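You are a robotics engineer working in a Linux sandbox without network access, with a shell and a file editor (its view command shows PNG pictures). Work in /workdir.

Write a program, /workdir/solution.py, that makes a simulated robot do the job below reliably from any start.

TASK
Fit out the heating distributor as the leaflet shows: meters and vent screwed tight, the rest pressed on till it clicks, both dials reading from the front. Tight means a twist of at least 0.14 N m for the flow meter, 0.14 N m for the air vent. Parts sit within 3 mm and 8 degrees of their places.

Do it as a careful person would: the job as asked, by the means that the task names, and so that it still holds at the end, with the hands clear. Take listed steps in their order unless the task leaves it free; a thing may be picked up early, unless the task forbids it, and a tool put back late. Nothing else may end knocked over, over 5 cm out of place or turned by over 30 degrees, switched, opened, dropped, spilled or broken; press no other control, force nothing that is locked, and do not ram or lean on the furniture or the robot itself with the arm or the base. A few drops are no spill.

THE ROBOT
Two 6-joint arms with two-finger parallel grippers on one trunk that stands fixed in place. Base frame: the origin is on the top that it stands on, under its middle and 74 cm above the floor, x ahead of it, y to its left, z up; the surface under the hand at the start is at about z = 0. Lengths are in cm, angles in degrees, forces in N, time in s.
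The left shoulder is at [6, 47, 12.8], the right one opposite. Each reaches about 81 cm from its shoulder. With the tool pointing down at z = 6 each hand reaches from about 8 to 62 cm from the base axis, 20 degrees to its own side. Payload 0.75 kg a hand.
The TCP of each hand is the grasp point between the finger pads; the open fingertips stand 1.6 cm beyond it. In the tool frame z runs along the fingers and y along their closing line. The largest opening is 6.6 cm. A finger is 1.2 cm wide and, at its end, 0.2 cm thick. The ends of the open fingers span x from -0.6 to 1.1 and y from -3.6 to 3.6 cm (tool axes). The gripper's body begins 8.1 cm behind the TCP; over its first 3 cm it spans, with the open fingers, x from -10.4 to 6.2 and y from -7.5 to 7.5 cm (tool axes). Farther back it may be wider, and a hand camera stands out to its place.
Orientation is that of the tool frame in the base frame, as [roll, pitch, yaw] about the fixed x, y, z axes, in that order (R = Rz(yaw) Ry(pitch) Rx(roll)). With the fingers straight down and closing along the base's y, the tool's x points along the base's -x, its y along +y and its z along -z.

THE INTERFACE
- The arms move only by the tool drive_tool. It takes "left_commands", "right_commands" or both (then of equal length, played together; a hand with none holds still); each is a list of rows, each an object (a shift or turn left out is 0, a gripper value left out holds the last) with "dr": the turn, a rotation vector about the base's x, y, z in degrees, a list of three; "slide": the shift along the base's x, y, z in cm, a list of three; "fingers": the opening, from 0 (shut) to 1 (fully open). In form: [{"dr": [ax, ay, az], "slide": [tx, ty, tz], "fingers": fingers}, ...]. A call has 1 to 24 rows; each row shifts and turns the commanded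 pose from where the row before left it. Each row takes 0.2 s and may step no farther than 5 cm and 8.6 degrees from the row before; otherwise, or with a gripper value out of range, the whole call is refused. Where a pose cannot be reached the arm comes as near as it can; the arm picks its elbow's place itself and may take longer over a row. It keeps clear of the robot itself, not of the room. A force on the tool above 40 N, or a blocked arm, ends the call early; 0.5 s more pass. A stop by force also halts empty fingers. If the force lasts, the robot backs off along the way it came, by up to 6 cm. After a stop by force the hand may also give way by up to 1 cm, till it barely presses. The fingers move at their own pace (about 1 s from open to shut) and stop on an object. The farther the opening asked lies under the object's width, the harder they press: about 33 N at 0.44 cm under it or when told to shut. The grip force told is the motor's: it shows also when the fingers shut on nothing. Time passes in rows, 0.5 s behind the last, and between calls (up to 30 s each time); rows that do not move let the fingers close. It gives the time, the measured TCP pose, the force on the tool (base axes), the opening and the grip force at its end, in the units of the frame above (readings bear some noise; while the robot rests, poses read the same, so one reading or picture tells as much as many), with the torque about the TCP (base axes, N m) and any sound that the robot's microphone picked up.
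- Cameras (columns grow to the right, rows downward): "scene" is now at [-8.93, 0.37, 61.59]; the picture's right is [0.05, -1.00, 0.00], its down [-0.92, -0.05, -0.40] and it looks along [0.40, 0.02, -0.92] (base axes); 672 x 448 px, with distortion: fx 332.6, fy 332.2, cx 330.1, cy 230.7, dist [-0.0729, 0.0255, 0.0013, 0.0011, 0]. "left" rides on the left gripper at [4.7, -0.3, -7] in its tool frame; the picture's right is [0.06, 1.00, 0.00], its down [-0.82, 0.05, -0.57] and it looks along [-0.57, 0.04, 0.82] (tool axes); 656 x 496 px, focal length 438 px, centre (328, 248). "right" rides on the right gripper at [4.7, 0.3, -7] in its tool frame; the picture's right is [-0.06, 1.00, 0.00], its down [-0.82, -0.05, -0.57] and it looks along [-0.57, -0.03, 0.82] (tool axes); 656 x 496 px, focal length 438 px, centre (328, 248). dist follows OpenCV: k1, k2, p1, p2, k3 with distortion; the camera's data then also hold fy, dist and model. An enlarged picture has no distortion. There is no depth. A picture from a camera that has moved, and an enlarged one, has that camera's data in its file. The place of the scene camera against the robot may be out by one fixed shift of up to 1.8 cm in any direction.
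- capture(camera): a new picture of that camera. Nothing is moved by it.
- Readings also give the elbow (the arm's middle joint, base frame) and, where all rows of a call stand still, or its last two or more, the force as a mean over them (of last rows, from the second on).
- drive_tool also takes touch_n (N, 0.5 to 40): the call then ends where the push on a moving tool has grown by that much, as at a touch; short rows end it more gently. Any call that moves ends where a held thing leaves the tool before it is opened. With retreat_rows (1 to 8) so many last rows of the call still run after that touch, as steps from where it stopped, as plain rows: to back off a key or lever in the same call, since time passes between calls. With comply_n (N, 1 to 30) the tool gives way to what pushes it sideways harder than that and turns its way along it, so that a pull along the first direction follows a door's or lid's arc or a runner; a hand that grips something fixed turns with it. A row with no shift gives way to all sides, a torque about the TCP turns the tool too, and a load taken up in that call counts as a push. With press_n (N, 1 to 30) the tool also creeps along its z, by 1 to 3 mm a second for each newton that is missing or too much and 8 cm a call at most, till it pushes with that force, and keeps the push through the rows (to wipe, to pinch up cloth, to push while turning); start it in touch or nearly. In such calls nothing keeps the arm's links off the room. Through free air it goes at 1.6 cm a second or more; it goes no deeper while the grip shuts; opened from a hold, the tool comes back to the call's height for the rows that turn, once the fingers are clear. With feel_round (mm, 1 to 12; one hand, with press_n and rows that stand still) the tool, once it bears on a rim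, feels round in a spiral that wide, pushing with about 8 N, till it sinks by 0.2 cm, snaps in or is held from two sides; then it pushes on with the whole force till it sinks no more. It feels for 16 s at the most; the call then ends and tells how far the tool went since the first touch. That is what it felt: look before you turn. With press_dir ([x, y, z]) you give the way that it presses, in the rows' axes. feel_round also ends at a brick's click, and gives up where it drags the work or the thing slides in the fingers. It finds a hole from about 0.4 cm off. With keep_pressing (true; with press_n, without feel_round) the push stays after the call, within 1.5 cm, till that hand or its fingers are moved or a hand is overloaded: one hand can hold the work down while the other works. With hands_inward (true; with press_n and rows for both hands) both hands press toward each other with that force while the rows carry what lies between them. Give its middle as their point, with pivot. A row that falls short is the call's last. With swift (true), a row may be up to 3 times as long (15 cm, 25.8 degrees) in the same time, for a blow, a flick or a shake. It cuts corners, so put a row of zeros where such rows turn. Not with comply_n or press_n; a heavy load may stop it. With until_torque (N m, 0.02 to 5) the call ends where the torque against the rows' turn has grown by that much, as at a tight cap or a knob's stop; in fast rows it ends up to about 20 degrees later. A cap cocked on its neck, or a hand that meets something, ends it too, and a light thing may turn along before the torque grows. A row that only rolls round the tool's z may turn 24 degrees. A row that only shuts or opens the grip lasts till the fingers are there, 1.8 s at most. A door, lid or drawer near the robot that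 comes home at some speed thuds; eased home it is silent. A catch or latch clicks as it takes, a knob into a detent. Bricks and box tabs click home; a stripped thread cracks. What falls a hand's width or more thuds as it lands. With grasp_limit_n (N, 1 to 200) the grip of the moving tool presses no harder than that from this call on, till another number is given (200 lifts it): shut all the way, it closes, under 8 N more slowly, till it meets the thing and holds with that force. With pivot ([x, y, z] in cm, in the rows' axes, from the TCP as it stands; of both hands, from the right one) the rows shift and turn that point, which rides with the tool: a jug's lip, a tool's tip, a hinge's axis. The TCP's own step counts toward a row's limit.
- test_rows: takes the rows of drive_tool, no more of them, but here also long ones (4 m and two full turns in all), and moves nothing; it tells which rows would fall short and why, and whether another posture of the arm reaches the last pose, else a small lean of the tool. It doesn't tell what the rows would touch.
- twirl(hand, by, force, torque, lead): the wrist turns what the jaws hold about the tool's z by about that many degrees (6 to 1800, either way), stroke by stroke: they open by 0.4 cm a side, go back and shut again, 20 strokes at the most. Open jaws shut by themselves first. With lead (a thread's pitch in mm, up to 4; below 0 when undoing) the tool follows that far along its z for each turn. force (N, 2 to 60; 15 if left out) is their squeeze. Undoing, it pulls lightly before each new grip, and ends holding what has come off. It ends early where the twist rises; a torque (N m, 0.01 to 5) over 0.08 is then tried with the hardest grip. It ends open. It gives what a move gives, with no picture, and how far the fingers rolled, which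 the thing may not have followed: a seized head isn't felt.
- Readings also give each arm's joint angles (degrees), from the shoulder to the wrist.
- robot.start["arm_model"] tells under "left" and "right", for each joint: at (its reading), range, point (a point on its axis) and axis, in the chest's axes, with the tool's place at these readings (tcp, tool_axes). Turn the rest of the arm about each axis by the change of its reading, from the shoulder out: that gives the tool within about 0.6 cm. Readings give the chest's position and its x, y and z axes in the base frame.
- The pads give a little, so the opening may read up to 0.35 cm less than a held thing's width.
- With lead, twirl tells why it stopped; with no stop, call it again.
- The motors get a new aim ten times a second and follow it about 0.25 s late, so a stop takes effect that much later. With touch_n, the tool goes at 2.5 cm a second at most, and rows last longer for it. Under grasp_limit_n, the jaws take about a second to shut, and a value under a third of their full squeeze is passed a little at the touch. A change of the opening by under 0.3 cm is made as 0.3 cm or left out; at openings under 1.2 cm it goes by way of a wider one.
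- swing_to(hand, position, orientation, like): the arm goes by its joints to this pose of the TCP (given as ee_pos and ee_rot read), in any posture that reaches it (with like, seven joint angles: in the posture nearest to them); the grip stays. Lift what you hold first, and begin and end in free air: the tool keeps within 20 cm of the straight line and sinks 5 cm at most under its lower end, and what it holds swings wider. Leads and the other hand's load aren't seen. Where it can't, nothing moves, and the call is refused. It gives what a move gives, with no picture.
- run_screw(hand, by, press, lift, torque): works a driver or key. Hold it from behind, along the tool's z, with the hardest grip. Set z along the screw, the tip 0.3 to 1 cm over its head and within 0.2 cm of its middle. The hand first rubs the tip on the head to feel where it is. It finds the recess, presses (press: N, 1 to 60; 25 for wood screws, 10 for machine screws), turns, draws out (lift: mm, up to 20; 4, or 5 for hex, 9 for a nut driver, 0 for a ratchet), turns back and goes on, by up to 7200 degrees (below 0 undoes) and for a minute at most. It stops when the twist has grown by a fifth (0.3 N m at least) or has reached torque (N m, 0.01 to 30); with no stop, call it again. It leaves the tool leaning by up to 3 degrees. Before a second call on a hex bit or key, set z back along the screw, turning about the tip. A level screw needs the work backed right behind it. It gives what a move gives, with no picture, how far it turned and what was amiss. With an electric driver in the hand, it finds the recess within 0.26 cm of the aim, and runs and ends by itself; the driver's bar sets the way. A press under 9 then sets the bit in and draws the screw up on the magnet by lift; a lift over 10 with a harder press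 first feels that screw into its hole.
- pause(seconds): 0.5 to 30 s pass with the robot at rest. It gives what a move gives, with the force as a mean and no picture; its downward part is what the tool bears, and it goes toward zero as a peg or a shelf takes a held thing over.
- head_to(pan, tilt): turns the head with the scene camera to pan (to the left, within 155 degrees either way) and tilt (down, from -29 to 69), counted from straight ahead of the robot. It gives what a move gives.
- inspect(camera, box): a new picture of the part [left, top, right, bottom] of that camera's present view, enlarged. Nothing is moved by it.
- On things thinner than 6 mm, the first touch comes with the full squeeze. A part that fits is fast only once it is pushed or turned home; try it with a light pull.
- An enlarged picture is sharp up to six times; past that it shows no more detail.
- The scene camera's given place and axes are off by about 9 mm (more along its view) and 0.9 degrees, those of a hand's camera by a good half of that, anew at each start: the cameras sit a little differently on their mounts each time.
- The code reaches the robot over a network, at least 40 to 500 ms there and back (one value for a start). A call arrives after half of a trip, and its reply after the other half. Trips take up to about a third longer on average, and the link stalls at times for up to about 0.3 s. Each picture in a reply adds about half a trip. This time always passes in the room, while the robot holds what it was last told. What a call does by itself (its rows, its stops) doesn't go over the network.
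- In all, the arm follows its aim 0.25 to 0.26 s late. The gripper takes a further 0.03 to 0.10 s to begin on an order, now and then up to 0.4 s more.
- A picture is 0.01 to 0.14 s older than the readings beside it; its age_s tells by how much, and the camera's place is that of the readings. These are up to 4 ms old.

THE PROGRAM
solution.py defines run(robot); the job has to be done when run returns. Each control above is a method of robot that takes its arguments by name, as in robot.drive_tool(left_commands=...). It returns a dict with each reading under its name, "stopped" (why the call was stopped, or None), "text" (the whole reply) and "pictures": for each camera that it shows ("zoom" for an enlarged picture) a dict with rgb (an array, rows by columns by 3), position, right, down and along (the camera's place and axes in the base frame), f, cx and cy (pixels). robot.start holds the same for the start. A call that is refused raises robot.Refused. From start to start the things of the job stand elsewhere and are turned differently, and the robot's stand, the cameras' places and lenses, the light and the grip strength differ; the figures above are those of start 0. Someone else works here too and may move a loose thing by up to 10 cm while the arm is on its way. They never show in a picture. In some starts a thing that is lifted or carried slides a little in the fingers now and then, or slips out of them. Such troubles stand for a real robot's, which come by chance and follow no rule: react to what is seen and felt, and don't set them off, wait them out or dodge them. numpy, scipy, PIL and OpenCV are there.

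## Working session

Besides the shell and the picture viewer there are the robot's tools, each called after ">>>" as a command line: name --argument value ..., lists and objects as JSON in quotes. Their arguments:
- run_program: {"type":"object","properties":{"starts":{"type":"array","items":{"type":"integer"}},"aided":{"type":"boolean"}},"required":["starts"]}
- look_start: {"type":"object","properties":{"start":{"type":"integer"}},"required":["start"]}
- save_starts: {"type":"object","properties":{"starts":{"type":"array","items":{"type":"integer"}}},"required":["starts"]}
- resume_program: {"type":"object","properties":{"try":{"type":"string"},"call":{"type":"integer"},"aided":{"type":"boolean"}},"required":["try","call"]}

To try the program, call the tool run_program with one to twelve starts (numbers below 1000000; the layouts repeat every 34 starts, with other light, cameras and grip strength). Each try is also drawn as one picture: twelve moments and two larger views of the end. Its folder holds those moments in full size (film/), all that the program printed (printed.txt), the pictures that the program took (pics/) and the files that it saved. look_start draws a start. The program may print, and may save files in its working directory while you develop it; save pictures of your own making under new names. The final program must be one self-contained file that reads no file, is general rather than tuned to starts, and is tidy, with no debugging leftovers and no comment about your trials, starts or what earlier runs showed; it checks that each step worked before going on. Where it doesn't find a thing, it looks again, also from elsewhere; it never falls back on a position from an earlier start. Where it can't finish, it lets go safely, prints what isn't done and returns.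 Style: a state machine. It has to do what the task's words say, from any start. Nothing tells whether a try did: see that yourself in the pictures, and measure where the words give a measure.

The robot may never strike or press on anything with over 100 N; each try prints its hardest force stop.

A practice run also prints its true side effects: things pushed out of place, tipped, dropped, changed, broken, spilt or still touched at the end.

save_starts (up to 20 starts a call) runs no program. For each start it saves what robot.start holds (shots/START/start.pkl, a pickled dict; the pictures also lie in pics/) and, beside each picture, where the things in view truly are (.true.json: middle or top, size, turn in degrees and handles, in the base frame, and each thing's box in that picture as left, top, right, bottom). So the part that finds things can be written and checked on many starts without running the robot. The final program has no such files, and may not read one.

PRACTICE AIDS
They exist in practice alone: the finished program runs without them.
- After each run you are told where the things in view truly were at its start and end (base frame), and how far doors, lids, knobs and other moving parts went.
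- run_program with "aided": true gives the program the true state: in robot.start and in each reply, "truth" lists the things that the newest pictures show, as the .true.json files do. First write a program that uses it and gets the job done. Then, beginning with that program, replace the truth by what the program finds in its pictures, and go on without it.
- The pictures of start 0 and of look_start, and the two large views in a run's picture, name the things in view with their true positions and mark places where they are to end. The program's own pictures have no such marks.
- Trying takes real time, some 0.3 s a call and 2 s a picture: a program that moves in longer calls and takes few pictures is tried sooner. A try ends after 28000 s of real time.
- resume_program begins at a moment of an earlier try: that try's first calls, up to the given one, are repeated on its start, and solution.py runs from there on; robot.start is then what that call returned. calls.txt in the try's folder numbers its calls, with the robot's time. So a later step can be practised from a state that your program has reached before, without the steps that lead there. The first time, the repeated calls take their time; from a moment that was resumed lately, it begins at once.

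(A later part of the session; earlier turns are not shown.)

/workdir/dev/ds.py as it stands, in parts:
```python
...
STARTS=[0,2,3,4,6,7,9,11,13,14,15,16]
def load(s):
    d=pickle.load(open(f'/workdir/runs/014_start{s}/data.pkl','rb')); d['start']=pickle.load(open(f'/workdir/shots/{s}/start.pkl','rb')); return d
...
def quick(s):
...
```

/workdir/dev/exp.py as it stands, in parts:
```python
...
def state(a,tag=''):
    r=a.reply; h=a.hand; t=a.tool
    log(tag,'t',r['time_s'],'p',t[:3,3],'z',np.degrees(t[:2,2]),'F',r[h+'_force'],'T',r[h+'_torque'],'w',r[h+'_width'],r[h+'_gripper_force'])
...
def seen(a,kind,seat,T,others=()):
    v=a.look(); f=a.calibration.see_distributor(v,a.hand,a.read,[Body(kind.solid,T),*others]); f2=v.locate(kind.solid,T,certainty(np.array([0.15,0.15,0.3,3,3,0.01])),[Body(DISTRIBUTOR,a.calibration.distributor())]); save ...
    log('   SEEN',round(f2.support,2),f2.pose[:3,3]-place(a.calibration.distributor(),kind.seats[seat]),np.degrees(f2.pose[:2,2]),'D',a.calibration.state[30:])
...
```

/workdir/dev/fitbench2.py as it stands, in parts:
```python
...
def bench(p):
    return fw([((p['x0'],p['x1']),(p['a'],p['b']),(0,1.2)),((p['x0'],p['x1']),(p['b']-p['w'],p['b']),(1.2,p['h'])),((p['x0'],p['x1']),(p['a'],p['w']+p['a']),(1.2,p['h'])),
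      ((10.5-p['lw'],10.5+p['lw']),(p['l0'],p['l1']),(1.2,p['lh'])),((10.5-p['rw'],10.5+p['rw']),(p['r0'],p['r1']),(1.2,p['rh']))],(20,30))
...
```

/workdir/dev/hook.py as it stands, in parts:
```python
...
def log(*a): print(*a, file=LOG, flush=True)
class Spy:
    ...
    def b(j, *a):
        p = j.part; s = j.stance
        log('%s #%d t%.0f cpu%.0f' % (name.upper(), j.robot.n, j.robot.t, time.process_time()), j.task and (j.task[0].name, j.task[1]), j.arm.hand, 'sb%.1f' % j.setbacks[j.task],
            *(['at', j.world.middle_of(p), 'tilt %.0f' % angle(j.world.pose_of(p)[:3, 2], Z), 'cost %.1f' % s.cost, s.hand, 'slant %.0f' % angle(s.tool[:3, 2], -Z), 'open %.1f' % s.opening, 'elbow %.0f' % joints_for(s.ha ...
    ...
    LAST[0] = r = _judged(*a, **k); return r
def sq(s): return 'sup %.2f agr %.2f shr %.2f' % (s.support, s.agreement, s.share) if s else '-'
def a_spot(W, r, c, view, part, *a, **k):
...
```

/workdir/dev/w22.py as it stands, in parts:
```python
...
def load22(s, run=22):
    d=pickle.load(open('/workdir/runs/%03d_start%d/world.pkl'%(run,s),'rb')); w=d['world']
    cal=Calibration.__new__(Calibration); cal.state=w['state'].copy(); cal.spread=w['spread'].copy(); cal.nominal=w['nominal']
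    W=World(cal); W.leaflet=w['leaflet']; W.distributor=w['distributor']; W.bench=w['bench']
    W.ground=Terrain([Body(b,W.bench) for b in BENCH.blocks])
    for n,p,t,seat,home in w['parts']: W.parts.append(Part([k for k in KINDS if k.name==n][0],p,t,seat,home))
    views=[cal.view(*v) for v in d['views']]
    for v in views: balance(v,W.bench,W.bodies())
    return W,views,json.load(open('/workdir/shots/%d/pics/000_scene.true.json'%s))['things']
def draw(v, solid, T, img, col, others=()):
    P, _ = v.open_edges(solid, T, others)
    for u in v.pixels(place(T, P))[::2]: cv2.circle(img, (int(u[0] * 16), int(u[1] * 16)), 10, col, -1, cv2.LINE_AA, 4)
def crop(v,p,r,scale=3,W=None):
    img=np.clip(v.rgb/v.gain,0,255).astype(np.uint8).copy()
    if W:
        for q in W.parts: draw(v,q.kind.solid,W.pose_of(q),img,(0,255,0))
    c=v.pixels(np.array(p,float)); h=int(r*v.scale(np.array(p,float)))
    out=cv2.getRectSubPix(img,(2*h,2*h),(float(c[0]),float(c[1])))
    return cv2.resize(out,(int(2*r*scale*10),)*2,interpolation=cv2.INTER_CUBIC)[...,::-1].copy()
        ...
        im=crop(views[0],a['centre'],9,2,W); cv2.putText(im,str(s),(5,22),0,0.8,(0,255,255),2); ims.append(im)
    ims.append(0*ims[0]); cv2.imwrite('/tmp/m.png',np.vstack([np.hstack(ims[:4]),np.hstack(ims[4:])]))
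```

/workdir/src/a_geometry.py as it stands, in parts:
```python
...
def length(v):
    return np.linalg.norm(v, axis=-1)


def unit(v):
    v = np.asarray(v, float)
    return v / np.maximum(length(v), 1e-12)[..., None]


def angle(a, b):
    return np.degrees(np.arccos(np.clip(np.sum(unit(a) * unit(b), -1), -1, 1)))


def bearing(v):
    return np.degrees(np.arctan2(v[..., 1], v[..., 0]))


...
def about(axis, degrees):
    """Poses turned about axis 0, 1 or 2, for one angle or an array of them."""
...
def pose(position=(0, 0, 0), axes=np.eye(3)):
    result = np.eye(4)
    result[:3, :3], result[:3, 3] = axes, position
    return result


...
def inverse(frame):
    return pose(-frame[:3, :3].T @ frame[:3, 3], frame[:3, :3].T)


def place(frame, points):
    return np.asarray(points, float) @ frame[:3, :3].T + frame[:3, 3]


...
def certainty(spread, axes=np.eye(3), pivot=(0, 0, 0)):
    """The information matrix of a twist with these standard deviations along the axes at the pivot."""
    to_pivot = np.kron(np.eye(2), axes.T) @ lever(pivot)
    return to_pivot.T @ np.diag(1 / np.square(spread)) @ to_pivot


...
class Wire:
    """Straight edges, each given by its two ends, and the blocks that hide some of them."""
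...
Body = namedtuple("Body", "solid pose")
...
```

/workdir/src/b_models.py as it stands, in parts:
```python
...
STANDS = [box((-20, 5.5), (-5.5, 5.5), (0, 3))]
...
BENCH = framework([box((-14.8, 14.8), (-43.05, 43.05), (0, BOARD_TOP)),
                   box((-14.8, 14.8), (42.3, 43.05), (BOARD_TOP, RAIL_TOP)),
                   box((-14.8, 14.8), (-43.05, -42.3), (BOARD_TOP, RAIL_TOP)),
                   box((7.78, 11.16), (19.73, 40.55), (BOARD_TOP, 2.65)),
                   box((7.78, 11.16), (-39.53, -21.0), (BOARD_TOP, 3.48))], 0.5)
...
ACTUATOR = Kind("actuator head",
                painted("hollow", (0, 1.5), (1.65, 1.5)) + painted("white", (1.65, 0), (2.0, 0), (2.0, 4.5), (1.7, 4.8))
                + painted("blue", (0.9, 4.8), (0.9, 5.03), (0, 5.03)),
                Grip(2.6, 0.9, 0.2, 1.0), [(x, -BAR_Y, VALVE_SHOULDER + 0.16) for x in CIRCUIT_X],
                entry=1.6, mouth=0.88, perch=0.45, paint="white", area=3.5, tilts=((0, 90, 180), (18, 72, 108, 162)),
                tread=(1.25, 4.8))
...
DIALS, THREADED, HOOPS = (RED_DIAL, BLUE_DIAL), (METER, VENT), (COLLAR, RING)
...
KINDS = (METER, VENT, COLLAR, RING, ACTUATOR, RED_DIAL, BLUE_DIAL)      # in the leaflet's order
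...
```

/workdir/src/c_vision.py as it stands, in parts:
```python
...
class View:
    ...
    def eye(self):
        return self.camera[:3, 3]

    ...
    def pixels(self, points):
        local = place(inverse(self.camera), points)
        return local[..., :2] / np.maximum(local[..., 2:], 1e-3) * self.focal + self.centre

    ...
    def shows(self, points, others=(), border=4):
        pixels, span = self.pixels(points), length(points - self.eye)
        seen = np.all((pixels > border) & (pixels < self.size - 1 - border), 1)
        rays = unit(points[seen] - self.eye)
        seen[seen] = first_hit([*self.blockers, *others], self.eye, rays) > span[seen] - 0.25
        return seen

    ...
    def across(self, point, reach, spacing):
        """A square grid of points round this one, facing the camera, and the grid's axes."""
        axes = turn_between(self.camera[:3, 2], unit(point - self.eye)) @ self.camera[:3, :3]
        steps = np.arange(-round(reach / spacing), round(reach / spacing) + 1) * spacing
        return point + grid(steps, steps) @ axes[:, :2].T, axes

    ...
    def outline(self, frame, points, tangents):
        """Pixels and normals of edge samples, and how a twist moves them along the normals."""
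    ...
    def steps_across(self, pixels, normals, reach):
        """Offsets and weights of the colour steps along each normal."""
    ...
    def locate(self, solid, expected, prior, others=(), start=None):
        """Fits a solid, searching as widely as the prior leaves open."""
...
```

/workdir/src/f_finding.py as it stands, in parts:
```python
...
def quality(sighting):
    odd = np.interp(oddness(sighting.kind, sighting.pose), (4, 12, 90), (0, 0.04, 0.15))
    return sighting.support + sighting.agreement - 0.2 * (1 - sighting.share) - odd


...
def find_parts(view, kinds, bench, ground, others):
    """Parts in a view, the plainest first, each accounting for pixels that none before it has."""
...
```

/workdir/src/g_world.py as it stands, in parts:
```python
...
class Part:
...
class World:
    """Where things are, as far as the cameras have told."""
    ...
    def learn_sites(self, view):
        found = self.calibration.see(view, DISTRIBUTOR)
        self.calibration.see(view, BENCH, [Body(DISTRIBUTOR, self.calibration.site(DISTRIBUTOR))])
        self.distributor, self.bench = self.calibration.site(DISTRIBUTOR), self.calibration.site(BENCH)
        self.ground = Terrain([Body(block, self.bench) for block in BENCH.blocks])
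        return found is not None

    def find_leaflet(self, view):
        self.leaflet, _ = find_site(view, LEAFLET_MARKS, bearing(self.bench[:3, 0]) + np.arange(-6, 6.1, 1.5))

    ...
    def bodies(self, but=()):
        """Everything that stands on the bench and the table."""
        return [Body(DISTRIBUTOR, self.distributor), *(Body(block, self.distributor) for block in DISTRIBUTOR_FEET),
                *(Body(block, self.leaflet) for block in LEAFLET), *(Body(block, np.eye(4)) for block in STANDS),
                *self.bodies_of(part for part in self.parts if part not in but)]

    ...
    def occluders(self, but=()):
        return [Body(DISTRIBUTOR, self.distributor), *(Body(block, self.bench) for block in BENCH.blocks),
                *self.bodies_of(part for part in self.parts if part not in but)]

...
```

```bash
cd /workdir
cd dev && sed -i "s#json.load(open('/workdir/shots/%d/pics/000_scene.true.json'%s))#json.load(open('/workdir/shots/%d/pics/000_scene.true.json'%(s%34)))#" w22.py && cat > bench.py <<'E'
from w22 import *
import os
from multiprocessing import Pool
BYNAME={k.name:k for k in KINDS}
SETS=[(14,s) for s in STARTS]+[(22,s) for s in (0,1,4,5,8,10,12)]+[(23,s) for s in (35,38,42,44,46,41,45,47,48,50)]
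def get(run,s):
    if run==14:
        d,cal,v,hv=quick(s); W=World(cal); W.learn_sites(v); W.find_leaflet(v); views=[v]+hv
        truth=json.load(open('/workdir/shots/%d/pics/000_scene.true.json'%s))['things']
    else:
        W,views,truth=load22(s,run); W.parts.clear()
        if run==23: views=views[:1]+views[9:]
    D=truth[0]; G=W.distributor@inverse(pose([*D['centre'][:2],0])@about(2,D['yaw']))
    lab=[(BYNAME[t['name']],np.array(t['centre'],float),t['tilt']) for t in truth[1:]]
    if os.path.exists('labels.pkl'): lab+=[(BYNAME[n],p,t) for n,p,t in pickle.load(open('labels.pkl','rb')).get(s%34,[])]
    return W,views,lab,G
def detect(W,v):
    return find_parts(v,KINDS,W.bench,W.ground,W.bodies())
def job(a):
    run,s,which=a; W,views,lab,G=get(run,s); out=[]
    for i,v in enumerate(views):
        if which=='scene' and i: break
        t=time.time(); f=detect(W,v); out.append((run,s,i,time.time()-t,[(x.kind.name,x.pose,x.support,x.agreement,x.share,quality(x)) for x in f]))
    return out
if __name__=='__main__':
    which=sys.argv[1]
    with Pool(2) as p: R=sum(p.map(job,[(r,s,which if r==23 else 'scene') for r,s in SETS],1),[])
    pickle.dump(R,open('/tmp/bench_%s.pkl'%which,'wb')); print(len(R),np.mean([r[3] for r in R if r[2]==0]),np.mean([r[3] for r in R]))
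E
time python3 bench.py all
```

```text
229 4.727358941374154 1.6118839640804774
real	3m13.888s
user	6m23.406s
sys	0m1.533s
```

```bash
cd /workdir/dev && cat > mklab.py <<'E'
from bench import *
R=pickle.load(open('/tmp/bench_all.pkl','rb')); acc={}
if os.path.exists('labels.pkl'): os.remove('labels.pkl')
for run,s in SETS:
    W,views,lab,G=get(run,s); Gi=inverse(G)
    for r in R:
        if r[:2]==(run,s):
            for n,T,sup,agr,shr,q in r[4]:
                k=BYNAME[n]; p=place(Gi,place(T,k.solid.middle))
                if (k is ACTUATOR or k in DIALS) and q>1.35 and not any(l[0] is k and length(l[1]-p)<2 for l in lab): acc.setdefault(s%34,[]).append((n,p,angle(T[:3,2],Z),q))
out={}
for s,L in sorted(acc.items()):
    out[s]=[]; txt=''
    for n,c in (('actuator head',2),('red dial',1),('blue dial',1)):
        P=[l for l in L if l[0]==n]
        for _ in range(c+1):
            if not P: break
            best=max(P,key=lambda a:sum(b[3]-1.2 for b in P if length(a[1]-b[1])<1.2)); near=[b for b in P if length(best[1]-b[1])<1.2]; P=[b for b in P if length(best[1]-b[1])>2.5]
            p=np.median([b[1] for b in near],0); t=np.median([b[2] for b in near])
            txt+=' %s%s(%.0f,%.0f,%.1f)t%d x%d'%('' if _<c else 'EXTRA',n[:3],*p,t,len(near))
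            if _<c: out[s].append((n,p,t))
    print(s,txt)
pickle.dump(out,open('labels.pkl','wb'))
E
python3 mklab.py
cat > ev.py <<'E'
from bench import *
def visible(W,v,lab,G,l):
    p=place(G,l[1]); r=l[0].radius*0.8
    pts,_=v.across(p,r,r/2); pts=pts.reshape(-1,3); pts=pts+unit(v.eye-pts)*r
    oth=W.occluders()+[Body(b,np.eye(4)) for b in STANDS]
    return v.shows(pts,oth,12).mean()>0.85 and length(p-v.eye)<min(v.focal/8.5,v.eye[2]/0.45)-3
def evaluate(which,show=True):
    R=pickle.load(open('/tmp/bench_%s.pkl'%which,'rb')); FN=[];FP=[];n=Counter(); seen={}
    for run,s in SETS:
        W,views,lab,G=get(run,s)
        for r in R:
            if r[:2]!=(run,s): continue
            v=views[r[2]]; typ='S' if r[2]==0 else 'H'; det=[(BYNAME[d[0]],place(d[1],BYNAME[d[0]].solid.middle),d) for d in r[4]]
            for j,l in enumerate(lab):
                hit=[d for d in det if d[0] is l[0] and length(d[1]-place(G,l[1]))<1.5]
                if run==23: seen[s,j,l[0].name,tuple(l[1].round())]=seen.get((s,j,l[0].name,tuple(l[1].round())),0)+bool(hit)
                if hit:
                    n[typ,'tp']+=1; t=angle(hit[0][2][1][:3,2],Z); dt=abs(t-l[2]) if l[0] not in HOOPS else abs(min(t,180-t)-min(l[2],180-l[2]))
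                    n[typ,'tilt']+=dt>12
                elif visible(W,v,lab,G,l): n[typ,'fn']+=1; FN.append((run,s,r[2],l[0].name,place(G,l[1]),l[2]))
            for d in det:
                if not any(l[0] is d[0] and length(d[1]-place(G,l[1]))<1.5 for l in lab): n[typ,'fp']+=1; FP.append((run,s,r[2],d[0].name,d[1],d[2]))
    print(sorted(n.items())); print('FN',Counter((f[3],f[2]==0) for f in FN)); print('FP',Counter((f[3],f[2]==0) for f in FP)); print('rare',[(k[0],k[2][:8],*map(int,k[3][:2]),c) for k,c in seen.items() if c<2] if which=='all' else '')
    pickle.dump((FN,FP),open('/tmp/errs.pkl','wb'))
if __name__=='__main__': evaluate(sys.argv[1])
E
cat > errs.py <<'E'
from bench import *
FN,FP=pickle.load(open('/tmp/errs.pkl','rb')); L=FN if sys.argv[1]=='fn' else FP
flt=sys.argv[2] if len(sys.argv)>2 else 'True'
L=[f for f in L if eval(flt,dict(run=f[0],s=f[1],i=f[2],name=f[3],f=f))]; L=L[::max(1,-(-len(L)//40))]; ims=[]; cache={}
for f in L:
    if f[:2] not in cache: cache={f[:2]:get(*f[:2])}
    W,views,lab,G=cache[f[:2]]; W.parts=[Part(BYNAME[f[3]],f[5][1])] if sys.argv[1]=='fp' else []
    im=crop(views[f[2]],f[4],4.5,2,W); cv2.putText(im,'%d/%d %s'%(f[1],f[2],f[3].split()[-1][:4]),(3,14),0,0.5,(0,255,255),1)
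    if sys.argv[1]=='fp': cv2.putText(im,'%.2f %.2f %.2f'%f[5][2:5],(3,174),0,0.5,(0,255,255),1)
    ims.append(im)
ims+=[0*ims[0]]*(-len(ims)%8); cv2.imwrite('/tmp/m.png',np.vstack([np.hstack(ims[k:k+8]) for k in range(0,len(ims),8)]))
E
python3 ev.py all; python3 errs.py fn 'i==0'
```

```text
0  act(13,-21,2.1)t89 x2 act(21,-21,3.3)t90 x2 red(32,-36,2.9)t1 x2 blu(42,-26,3.1)t1 x2
1  act(20,-19,3.2)t89 x6 act(20,-33,3.2)t90 x4 red(32,-25,2.9)t1 x8 blu(37,-19,2.9)t0 x7
2  act(18,-39,3.2)t89 x1 act(25,-33,3.2)t90 x1 red(49,-49,1.7)t1 x1 blu(46,-35,2.9)t2 x1
3  act(23,-30,3.1)t91 x1 act(21,-36,3.1)t90 x1 red(35,-39,2.9)t0 x1 blu(48,-34,1.7)t1 x1
4  act(20,-28,3.2)t89 x7 act(22,-20,3.2)t90 x7 red(27,-36,2.8)t0 x7 blu(33,-26,2.8)t0 x8
5  act(26,-20,3.3)t89 x1 act(19,-30,3.2)t90 x1 red(33,-28,2.9)t0 x1 blu(34,-20,2.9)t0 x1
6  act(25,-32,3.2)t90 x1 act(15,-36,1.9)t90 x1 red(28,-41,2.8)t0 x1 blu(45,-49,1.7)t0 x1
7  act(22,-28,3.3)t90 x6 act(19,-38,3.2)t88 x4 red(27,-47,2.9)t1 x5 blu(48,-47,1.6)t0 x3
8  act(25,-43,3.3)t90 x4 act(18,-33,3.3)t91 x3 red(38,-35,2.9)t1 x5 blu(30,-30,2.9)t1 x6
9  act(21,-41,3.2)t90 x1 act(8,-23,2.0)t86 x1 red(43,-28,5.0)t5 x1 blu(28,-36,2.9)t0 x1
10  act(26,-40,3.2)t88 x6 act(16,-29,2.8)t87 x2 red(35,-38,2.9)t1 x6 blu(31,-49,1.6)t0 x6
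11  act(20,-30,3.2)t91 x6 act(19,-40,3.1)t90 x3 red(48,-39,1.6)t1 x7 blu(44,-32,3.3)t1 x4
12  act(12,-32,1.9)t87 x3 red(42,-29,3.0)t0 x8 blu(34,-41,2.7)t1 x5
13  act(22,-28,3.2)t90 x7 act(25,-43,3.2)t90 x4 red(38,-50,1.6)t0 x4 blu(51,-34,1.5)t179 x8
14  act(22,-31,3.3)t90 x6 act(20,-41,3.3)t90 x3 red(49,-33,1.7)t0 x6 blu(40,-34,3.1)t1 x8
15  act(24,-31,3.2)t90 x1 act(20,-41,3.2)t88 x1 red(30,-41,2.8)t1 x1 blu(49,-37,1.7)t0 x1
16  act(26,-36,3.3)t89 x4 act(19,-37,3.1)t91 x3 red(48,-39,1.7)t1 x7 blu(32,-44,2.9)t1 x6
[(('H', 'fn'), 41), (('H', 'fp'), 36), (('H', 'tilt'), np.int64(10)), (('H', 'tp'), 784), (('S', 'fn'), 11), (('S', 'fp'), 13), (('S', 'tilt'), np.int64(1)), (('S', 'tp'), 533)]
FN Counter({('adaptor ring', False): 13, ('actuator head', False): 12, ('flow meter', False): 12, ('actuator head', True): 5, ('lock collar', True): 3, ('blue dial', True): 2, ('lock collar', False): 2, ('blue dial', False): 2, ('adaptor ring', True): 1})
FP Counter({('flow meter', False): 16, ('adaptor ring', False): 8, ('flow meter', True): 6, ('lock collar', False): 4, ('air vent', False): 4, ('adaptor ring', True): 3, ('blue dial', False): 3, ('blue dial', True): 2, ('air vent', True): 2, ('actuator head', False): 1})
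rare [(38, 'adaptor ', 4, 29, 1), (42, 'adaptor ', 6, 22, 1), (44, 'adaptor ', 5, 20, 1)]
```

View /tmp/m.png

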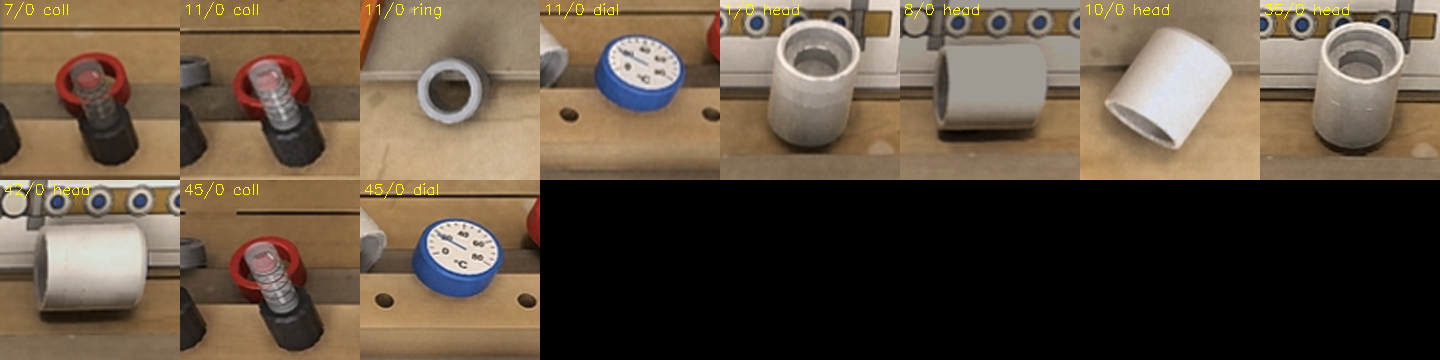

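```bash
cd /workdir/dev && cp /tmp/m.png /tmp/m0.png && python3 - <<'E'
import subprocess,cv2,numpy as np
subprocess.run(['python3','errs.py','fn','i>0']); a=cv2.imread('/tmp/m.png'); cv2.imwrite('/tmp/m1.png',a)
subprocess.run(['python3','errs.py','fp']); a=cv2.imread('/tmp/m.png'); cv2.imwrite('/tmp/m2.png',a)
E
```

```text
(no output)
```

View /tmp/m1.png

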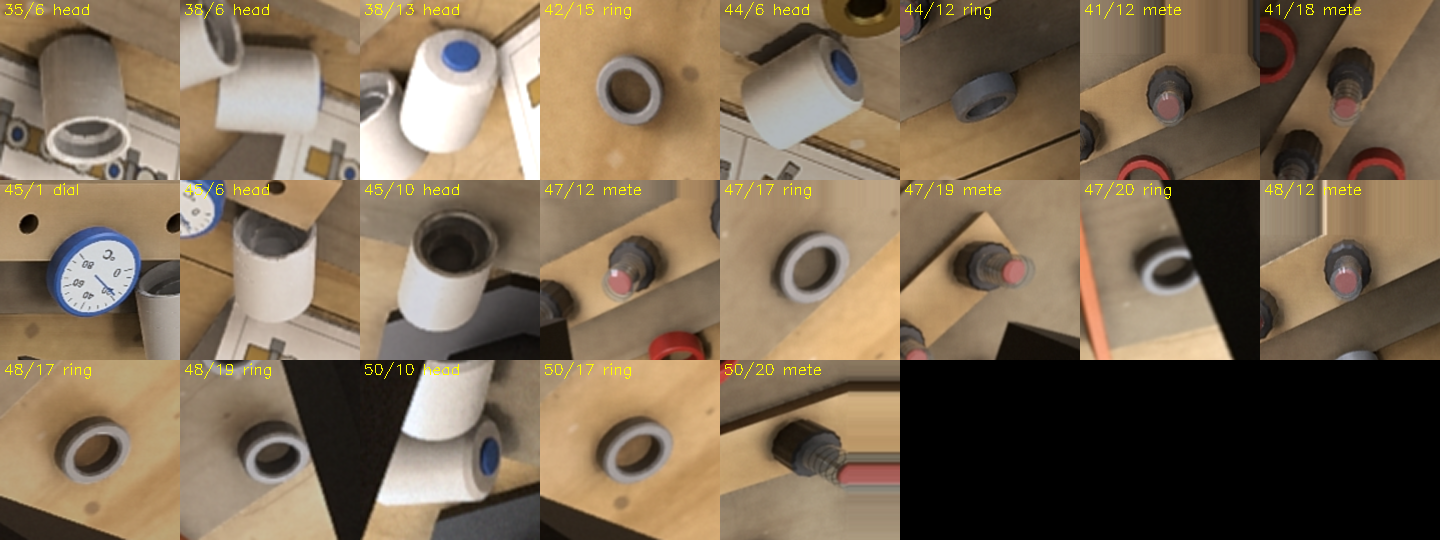

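View /tmp/m2.png

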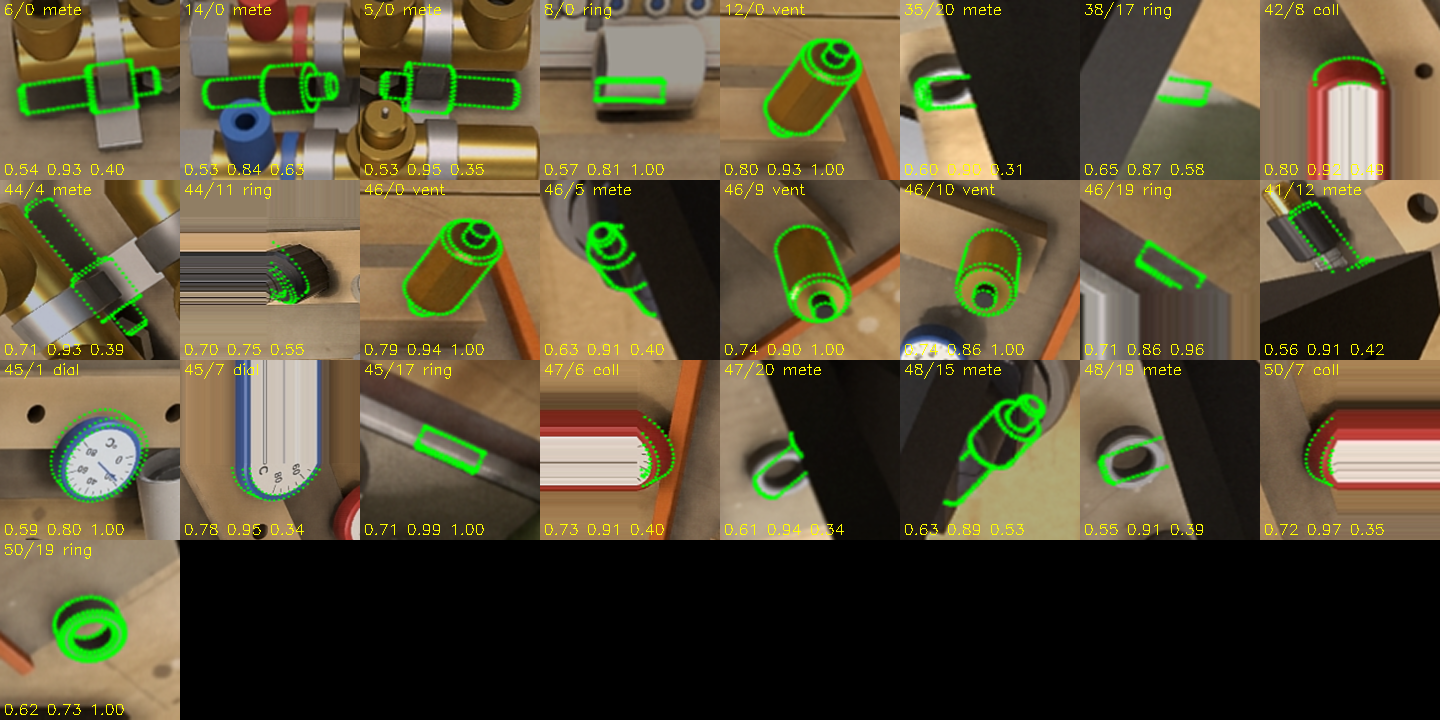

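```bash
cd /workdir && for s in 1 2 3 4 5 6 7 8; do grep -n -B4 "left the tool" runs/021_start$s/log.txt | grep -vE "settle|MISHAP" | sed -E "s/ +/ /g" | cut -c1-210 | tail -n 5; done 2>/dev/null | head -30; python3 - <<'E'
import re,glob,collections,numpy as np
st=collections.defaultdict(list); mv=[]
for f in sorted(glob.glob('/workdir/runs/021_start*/log.txt')):
    kind=None; state=None
    for l in open(f):
        m=re.match(r"([A-Z_]+) #\d+ .*?\('([a-z ]+)'",l)
        if m: state,kind=m.groups()
        m=re.match(r"\s+(hold|spot) #(\d+) (True|False) sup ([\d.]+) agr ([\d.]+) shr ([\d.]+) moved \[(.*?)\] (?:turn )?([\d.]+)",l)
        if m:
            st[m[1],kind].append((m[3]=='True',float(m[4]),float(m[5]),float(m[6])))
            d=np.linalg.norm([float(x) for x in m[7].split()])
            if m[1]=='hold' and (d>0.35 or float(m[8])>7): mv.append('%s#%s %s %s %.1fcm %s°'%(f[-9],m[2],kind.split()[-1][:4],state[:5],d,m[8]))
for k,v in sorted(st.items()):
    v=np.array(v,float); print(k,len(v),'fail',int((v[:,0]==0).sum()),'sup',np.percentile(v[:,1],[2,10,50]).round(2),'agr',np.percentile(v[:,2],[2,10,50]).round(2))
print('; '.join(mv))
E
```

```text
518- shut #681 tool moved [ 0. -0.1 -0.02] F [-0.6, -0.6, -0.4] T [-0.01, 0.16, -0.04] w 3.83/33
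519- hold #683 True sup 0.77 agr 0.97 shr 1.00 moved [-0.02 0.01 0.04] turn 0.4 grip [0.18 0.01 0.68] w 3.83 TRUE [0.02 0.24 0.03] tilt 90 yaw 98.0 z [3.7, 8.5]
520-CARRY #683 t1229 cpu44 ('actuator head', 0) right sb0.6
521: #684 drive_tool stopped in row 6 (right hand): the held thing left the tool; the commanded pose is now the measured one
433- shut #680 tool moved [0.01 0.11 0.05] F [0.8, -0.4, -0.3] T [0.01, 0.01, -0.09] w 3.92/30
434- hold #682 True sup 0.66 agr 0.52 shr 1.00 moved [ 0.1 -0.01 -0.11] turn 1.1 grip [ 0.55 -0.01 0.54] w 3.92 
435-CARRY #682 t955 cpu61 ('actuator head', 2) right sb0.0
436: #683 drive_tool stopped in row 21 (right hand): the held thing left the tool; the commanded pose is now the measured one
('hold', 'actuator head') 262 fail 24 sup [0.63 0.68 0.75] agr [0.04 0.23 0.72]
('hold', 'adaptor ring') 121 fail 2 sup [0.67 0.71 0.75] agr [0.46 0.63 0.79]
('hold', 'air vent') 21 fail 0 sup [0.6  0.62 0.65] agr [0.81 0.82 0.86]
('hold', 'blue dial') 28 fail 0 sup [0.71 0.73 0.83] agr [0.5  0.54 0.88]
('hold', 'flow meter') 100 fail 1 sup [0.55 0.58 0.64] agr [0.77 0.85 0.94]
('hold', 'lock collar') 117 fail 3 sup [0.49 0.67 0.72] agr [0.89 0.93 0.96]
('hold', 'red dial') 34 fail 0 sup [0.75 0.8  0.84] agr [0.53 0.54 0.9 ]
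('spot', 'actuator head') 305 fail 15 sup [0.26 0.64 0.76] agr [0.14 0.65 0.9 ]
('spot', 'adaptor ring') 152 fail 7 sup [0.1  0.67 0.76] agr [0.07 0.73 0.9 ]
('spot', 'air vent') 41 fail 6 sup [0.63 0.67 0.72] agr [0.33 0.39 0.85]
('spot', 'blue dial') 49 fail 0 sup [0.83 0.86 0.89] agr [0.72 0.8  0.96]
('spot', 'flow meter') 158 fail 1 sup [0.27 0.65 0.7 ] agr [0.7  0.73 0.84]
('spot', 'lock collar') 154 fail 3 sup [0.66 0.72 0.77] agr [0.86 0.94 0.98]
('spot', 'red dial') 52 fail 0 sup [0.82 0.85 0.88] agr [0.74 0.88 0.97]
1#1007 dial CARRY 0.4cm 0.4°; 3#899 head CARRY 0.1cm 8.5°; 7#1073 head CARRY 0.2cm 12.3°; 7#1149 head CARRY 0.1cm 8.6°; 8#910 head CARRY 0.5cm 1.8°
```

```bash
cd /workdir/dev && grep -c "D none" ../runs/021_start*/log.txt | tr '\n' ' '; cat > /tmp/a.py <<'E'
import sys; sys.path.insert(0,'/workdir/dev')
from w22 import *
ims=[]
for s,ids in ((38,(10,16,17)),(35,(11,26,27))):
    W,views,truth=load22(s,23)
    for i in ids:
        v=views[i]; img=np.clip(v.rgb,0,255).astype(np.uint8).copy()
        L=Wire([((0,-21.2,0.2),(0,21.2,0.2)),((0,-21.2,0.2),(10.6,-21.2,20.2)),((0,21.2,0.2),(10.6,21.2,20.2))],0.5)
        draw(v,L,W.leaflet,img,(0,255,0)); ims.append(cv2.resize(img[...,::-1],(492,372),interpolation=cv2.INTER_AREA))
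cv2.imwrite('/tmp/m.png',np.vstack([np.hstack(ims[:3]),np.hstack(ims[3:])]))
E
python3 /tmp/a.py
```

```text
../runs/021_start1/log.txt:4 ../runs/021_start2/log.txt:1 ../runs/021_start3/log.txt:12 ../runs/021_start4/log.txt:1 ../runs/021_start5/log.txt:5 ../runs/021_start6/log.txt:6 ../runs/021_start7/log.txt:18 ../runs/021_start8/log.txt:3 
```

View /tmp/m.png

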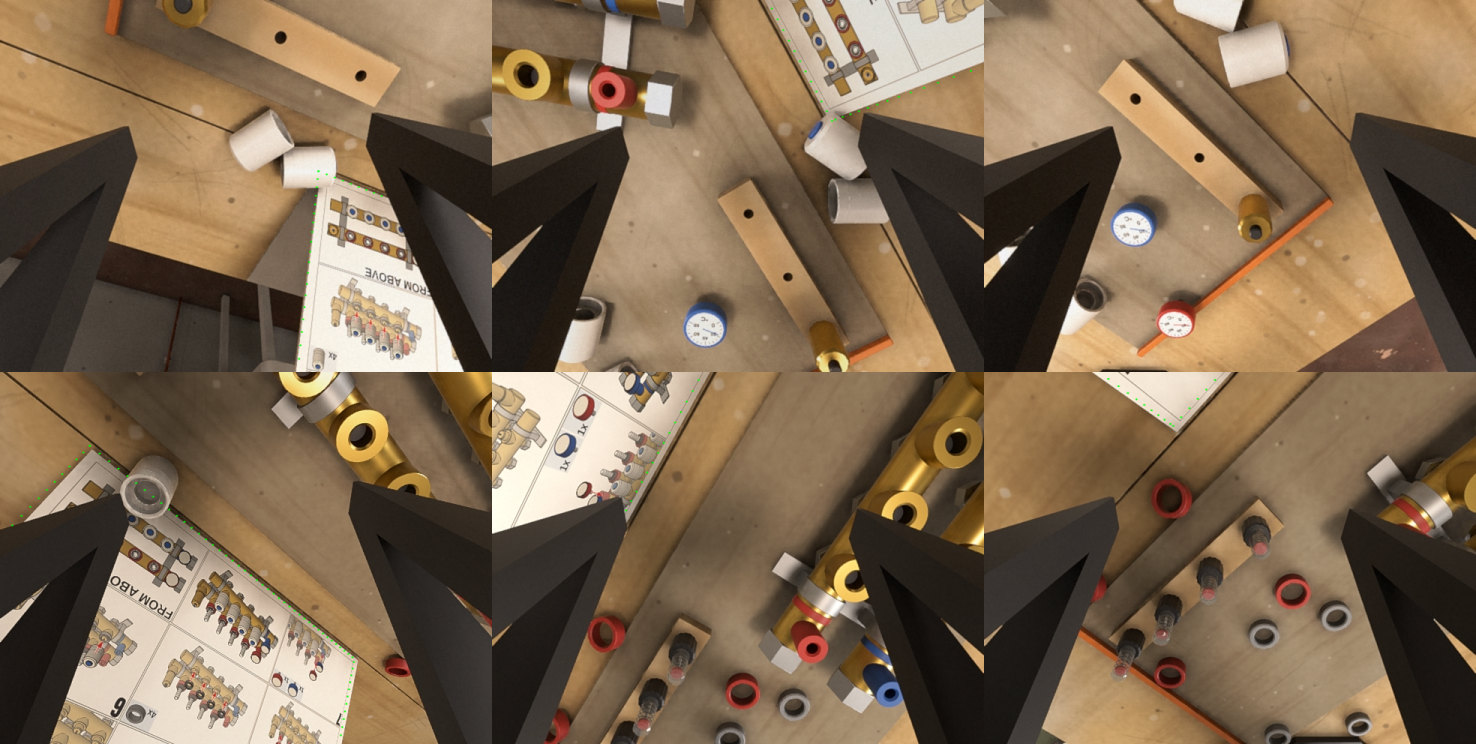

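```bash
cd /workdir/dev && cat > fitleaf.py <<'E'
from w22 import *
def pts(p):
    x,y,yaw,half,slope,z0=p; F=pose((x,y,0))@about(2,yaw)
    segs=[((slope*z0,-half,z0),(slope*z0,half,z0)),((slope*z0,-half,z0),(slope*16,-half,16)),((slope*z0,half,z0),(slope*16,half,16))]
    P=np.vstack([np.linspace(a,b,n) for (a,b),n in zip(segs,(80,40,40))]); T=np.vstack([np.tile(unit(np.subtract(b,a)),(n,1)) for (a,b),n in zip(segs,(80,40,40))])
    return F,P,T
for s in (35,38,42,44,46,41,45,47,48,50):
    W,views,truth=load22(s,23); p=np.array([*W.leaflet[:2,3],bearing(W.leaflet[:3,0]),21.2,0.53,0.2]); p0=p.copy()
    for wd in (10,8,6,4,3,2,2,1.5,1.2,1.2,1):
        A=np.diag([.1,.1,.1,1,10,10]); b=np.zeros(6); sup=[]
        for v in views:
            F,P,T=pts(p); ok=v.shows(place(F,P),W.occluders())
            if ok.sum()<10: continue
            uv,nn,_=v.outline(F,P[ok],T[ok]); off,w=v.steps_across(uv,nn,int(2.5*wd+2)); e=w**2*np.exp(-.5*(off/wd)**2); tot=e.sum(1); aim=(e*off).sum(1)/(tot+1e-9); Wt=tot/(tot+.3)/wd**2; sup+=list(np.minimum(tot,1))
            K=[]
            for k in range(6):
                F2,P2,_=pts(p+np.eye(6)[k]*1e-5); K.append(((v.pixels(place(F2,P2[ok]))-uv)*nn).sum(1)/1e-5)
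            K=np.array(K).T; A+=(K.T*Wt)@K; b+=(K.T*Wt)@aim
        d=np.linalg.solve(A,b) if wd<5 else np.r_[np.linalg.solve(A[:3,:3],b[:3]),0,0,0]; p+=d
    print(s,p.round(3),'was',(p0-p)[:3],'in bench',place(inverse(W.bench),(*p[:2],0))[:2],'%.2f'%(p[2]-bearing(W.bench[:3,0])),'sup %.2f'%np.mean(sup))
E
python3 fitleaf.py
```

```text
35 [52.47  4.24 -1.03 21.07  0.58  0.33] was [ 0.73 -0.24 -0.44] in bench [19.31  0.26] 0.44 sup 0.61
38 [51.8   5.59  0.28 21.09  0.6   0.55] was [ 0.6   0.01 -0.05] in bench [19.14  0.4 ] 0.05 sup 0.67
42 [51.57 -5.08 -0.19 21.07  0.58  0.46] was [ 0.43 -0.11 -1.53] in bench [19.48  0.14] 0.03 sup 0.61
44 [52.55 -4.84  0.43 20.98  0.56  0.6 ] was [ 0.65 -0.36  1.49] in bench [19.67 -0.03] 0.01 sup 0.72
46 [52.58 -6.13 -0.47 21.04  0.56  0.34] was [ 0.63 -0.27  1.95] in bench [20.1  -1.14] -0.45 sup 0.59
41 [52.42 -5.09 -0.15 21.1   0.57  0.51] was [ 0.78 -0.11  1.55] in bench [19.3  -0.08] -0.05 sup 0.73
45 [51.52 -4.9   0.4  21.09  0.57  0.35] was [0.48 0.1  1.73] in bench [19.38 -0.19] -0.23 sup 0.53
47 [52.37 -4.89  0.06 21.12  0.59  0.52] was [ 0.83 -0.31  1.73] in bench [19.39  0.04] -0.23 sup 0.72
48 [52.37 -4.61  0.75 21.06  0.57  0.55] was [ 0.43  0.21 -0.02] in bench [19.5   0.03] 0.02 sup 0.69
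50 [52.   -5.6  -0.88 21.    0.58  0.63] was [0.8  0.   0.02] in bench [19.34  0.03] -0.02 sup 0.75
```

```bash
cd /workdir/dev && cat > /tmp/a.py <<'E'
import sys; sys.path.insert(0,'/workdir/dev')
from bench import *
z0=0.5; k=0.577; h=21.05
L=Wire([((k*z0,-h,z0),(k*z0,h,z0)),((k*z0,-h,z0),(k*16,-h,16)),((k*z0,h,z0),(k*16,h,16))],0.4)
out=[]; ims=[]
for run,s in SETS:
    W,views,lab,G=get(run,s); v=views[0]; F=W.bench@pose((19.4,0,0))
    f=v.locate(L,F,certainty([.3,.3,.01,.05,.05,.3]),W.occluders()); out.append('%d:%s %.2f'%(s,(f.pose-F)[:2,3],f.support))
    if s in (5,12,46,6) and run!=14 or (run,s)==(14,6):
        img=np.clip(v.rgb/v.gain,0,255).astype(np.uint8).copy(); draw(v,L,F,img,(0,255,0)); draw(v,BENCH,W.bench,img,(255,0,255)); ims.append(img[60:330,450:1500,::-1])
print(' '.join(out)); cv2.imwrite('/tmp/m.png',np.vstack(ims))
E
python3 /tmp/a.py
```

```text
0:[ 0.96 -0.03] 0.62 2:[0.28 0.02] 0.92 3:[0.3  0.92] 0.90 4:[-0.16  0.52] 0.62 6:[0.47 0.04] 0.87 7:[ 0.19 -0.  ] 0.95 9:[ 0.17 -0.01] 0.92 11:[ 0.17 -0.02] 0.89 13:[ 0.2  -0.03] 0.90 14:[-0.05 -0.05] 0.94 15:[-0.56  0.02] 0.60 16:[ 0.01 -0.04] 0.87 0:[ 1.12 -0.1 ] 0.71 1:[ 0.24 -0.07] 0.86 4:[-0.6   0.28] 0.80 5:[ 0.02 -0.38] 0.73 8:[0.22 0.06] 0.85 10:[ 0.32 -0.01] 0.85 12:[ 0.3  -0.65] 0.80 35:[0.06 0.26] 0.91 38:[-0.08  0.45] 0.87 42:[-0.31  0.1 ] 0.70 44:[ 0.2  -0.04] 0.88 46:[-0.34 -0.18] 0.67 41:[-0.08 -0.12] 0.95 45:[ 0.06 -0.27] 0.87 47:[ 0.19 -0.06] 0.91 48:[ 0.29 -0.  ] 0.91 50:[0.36 0.02] 0.90
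```

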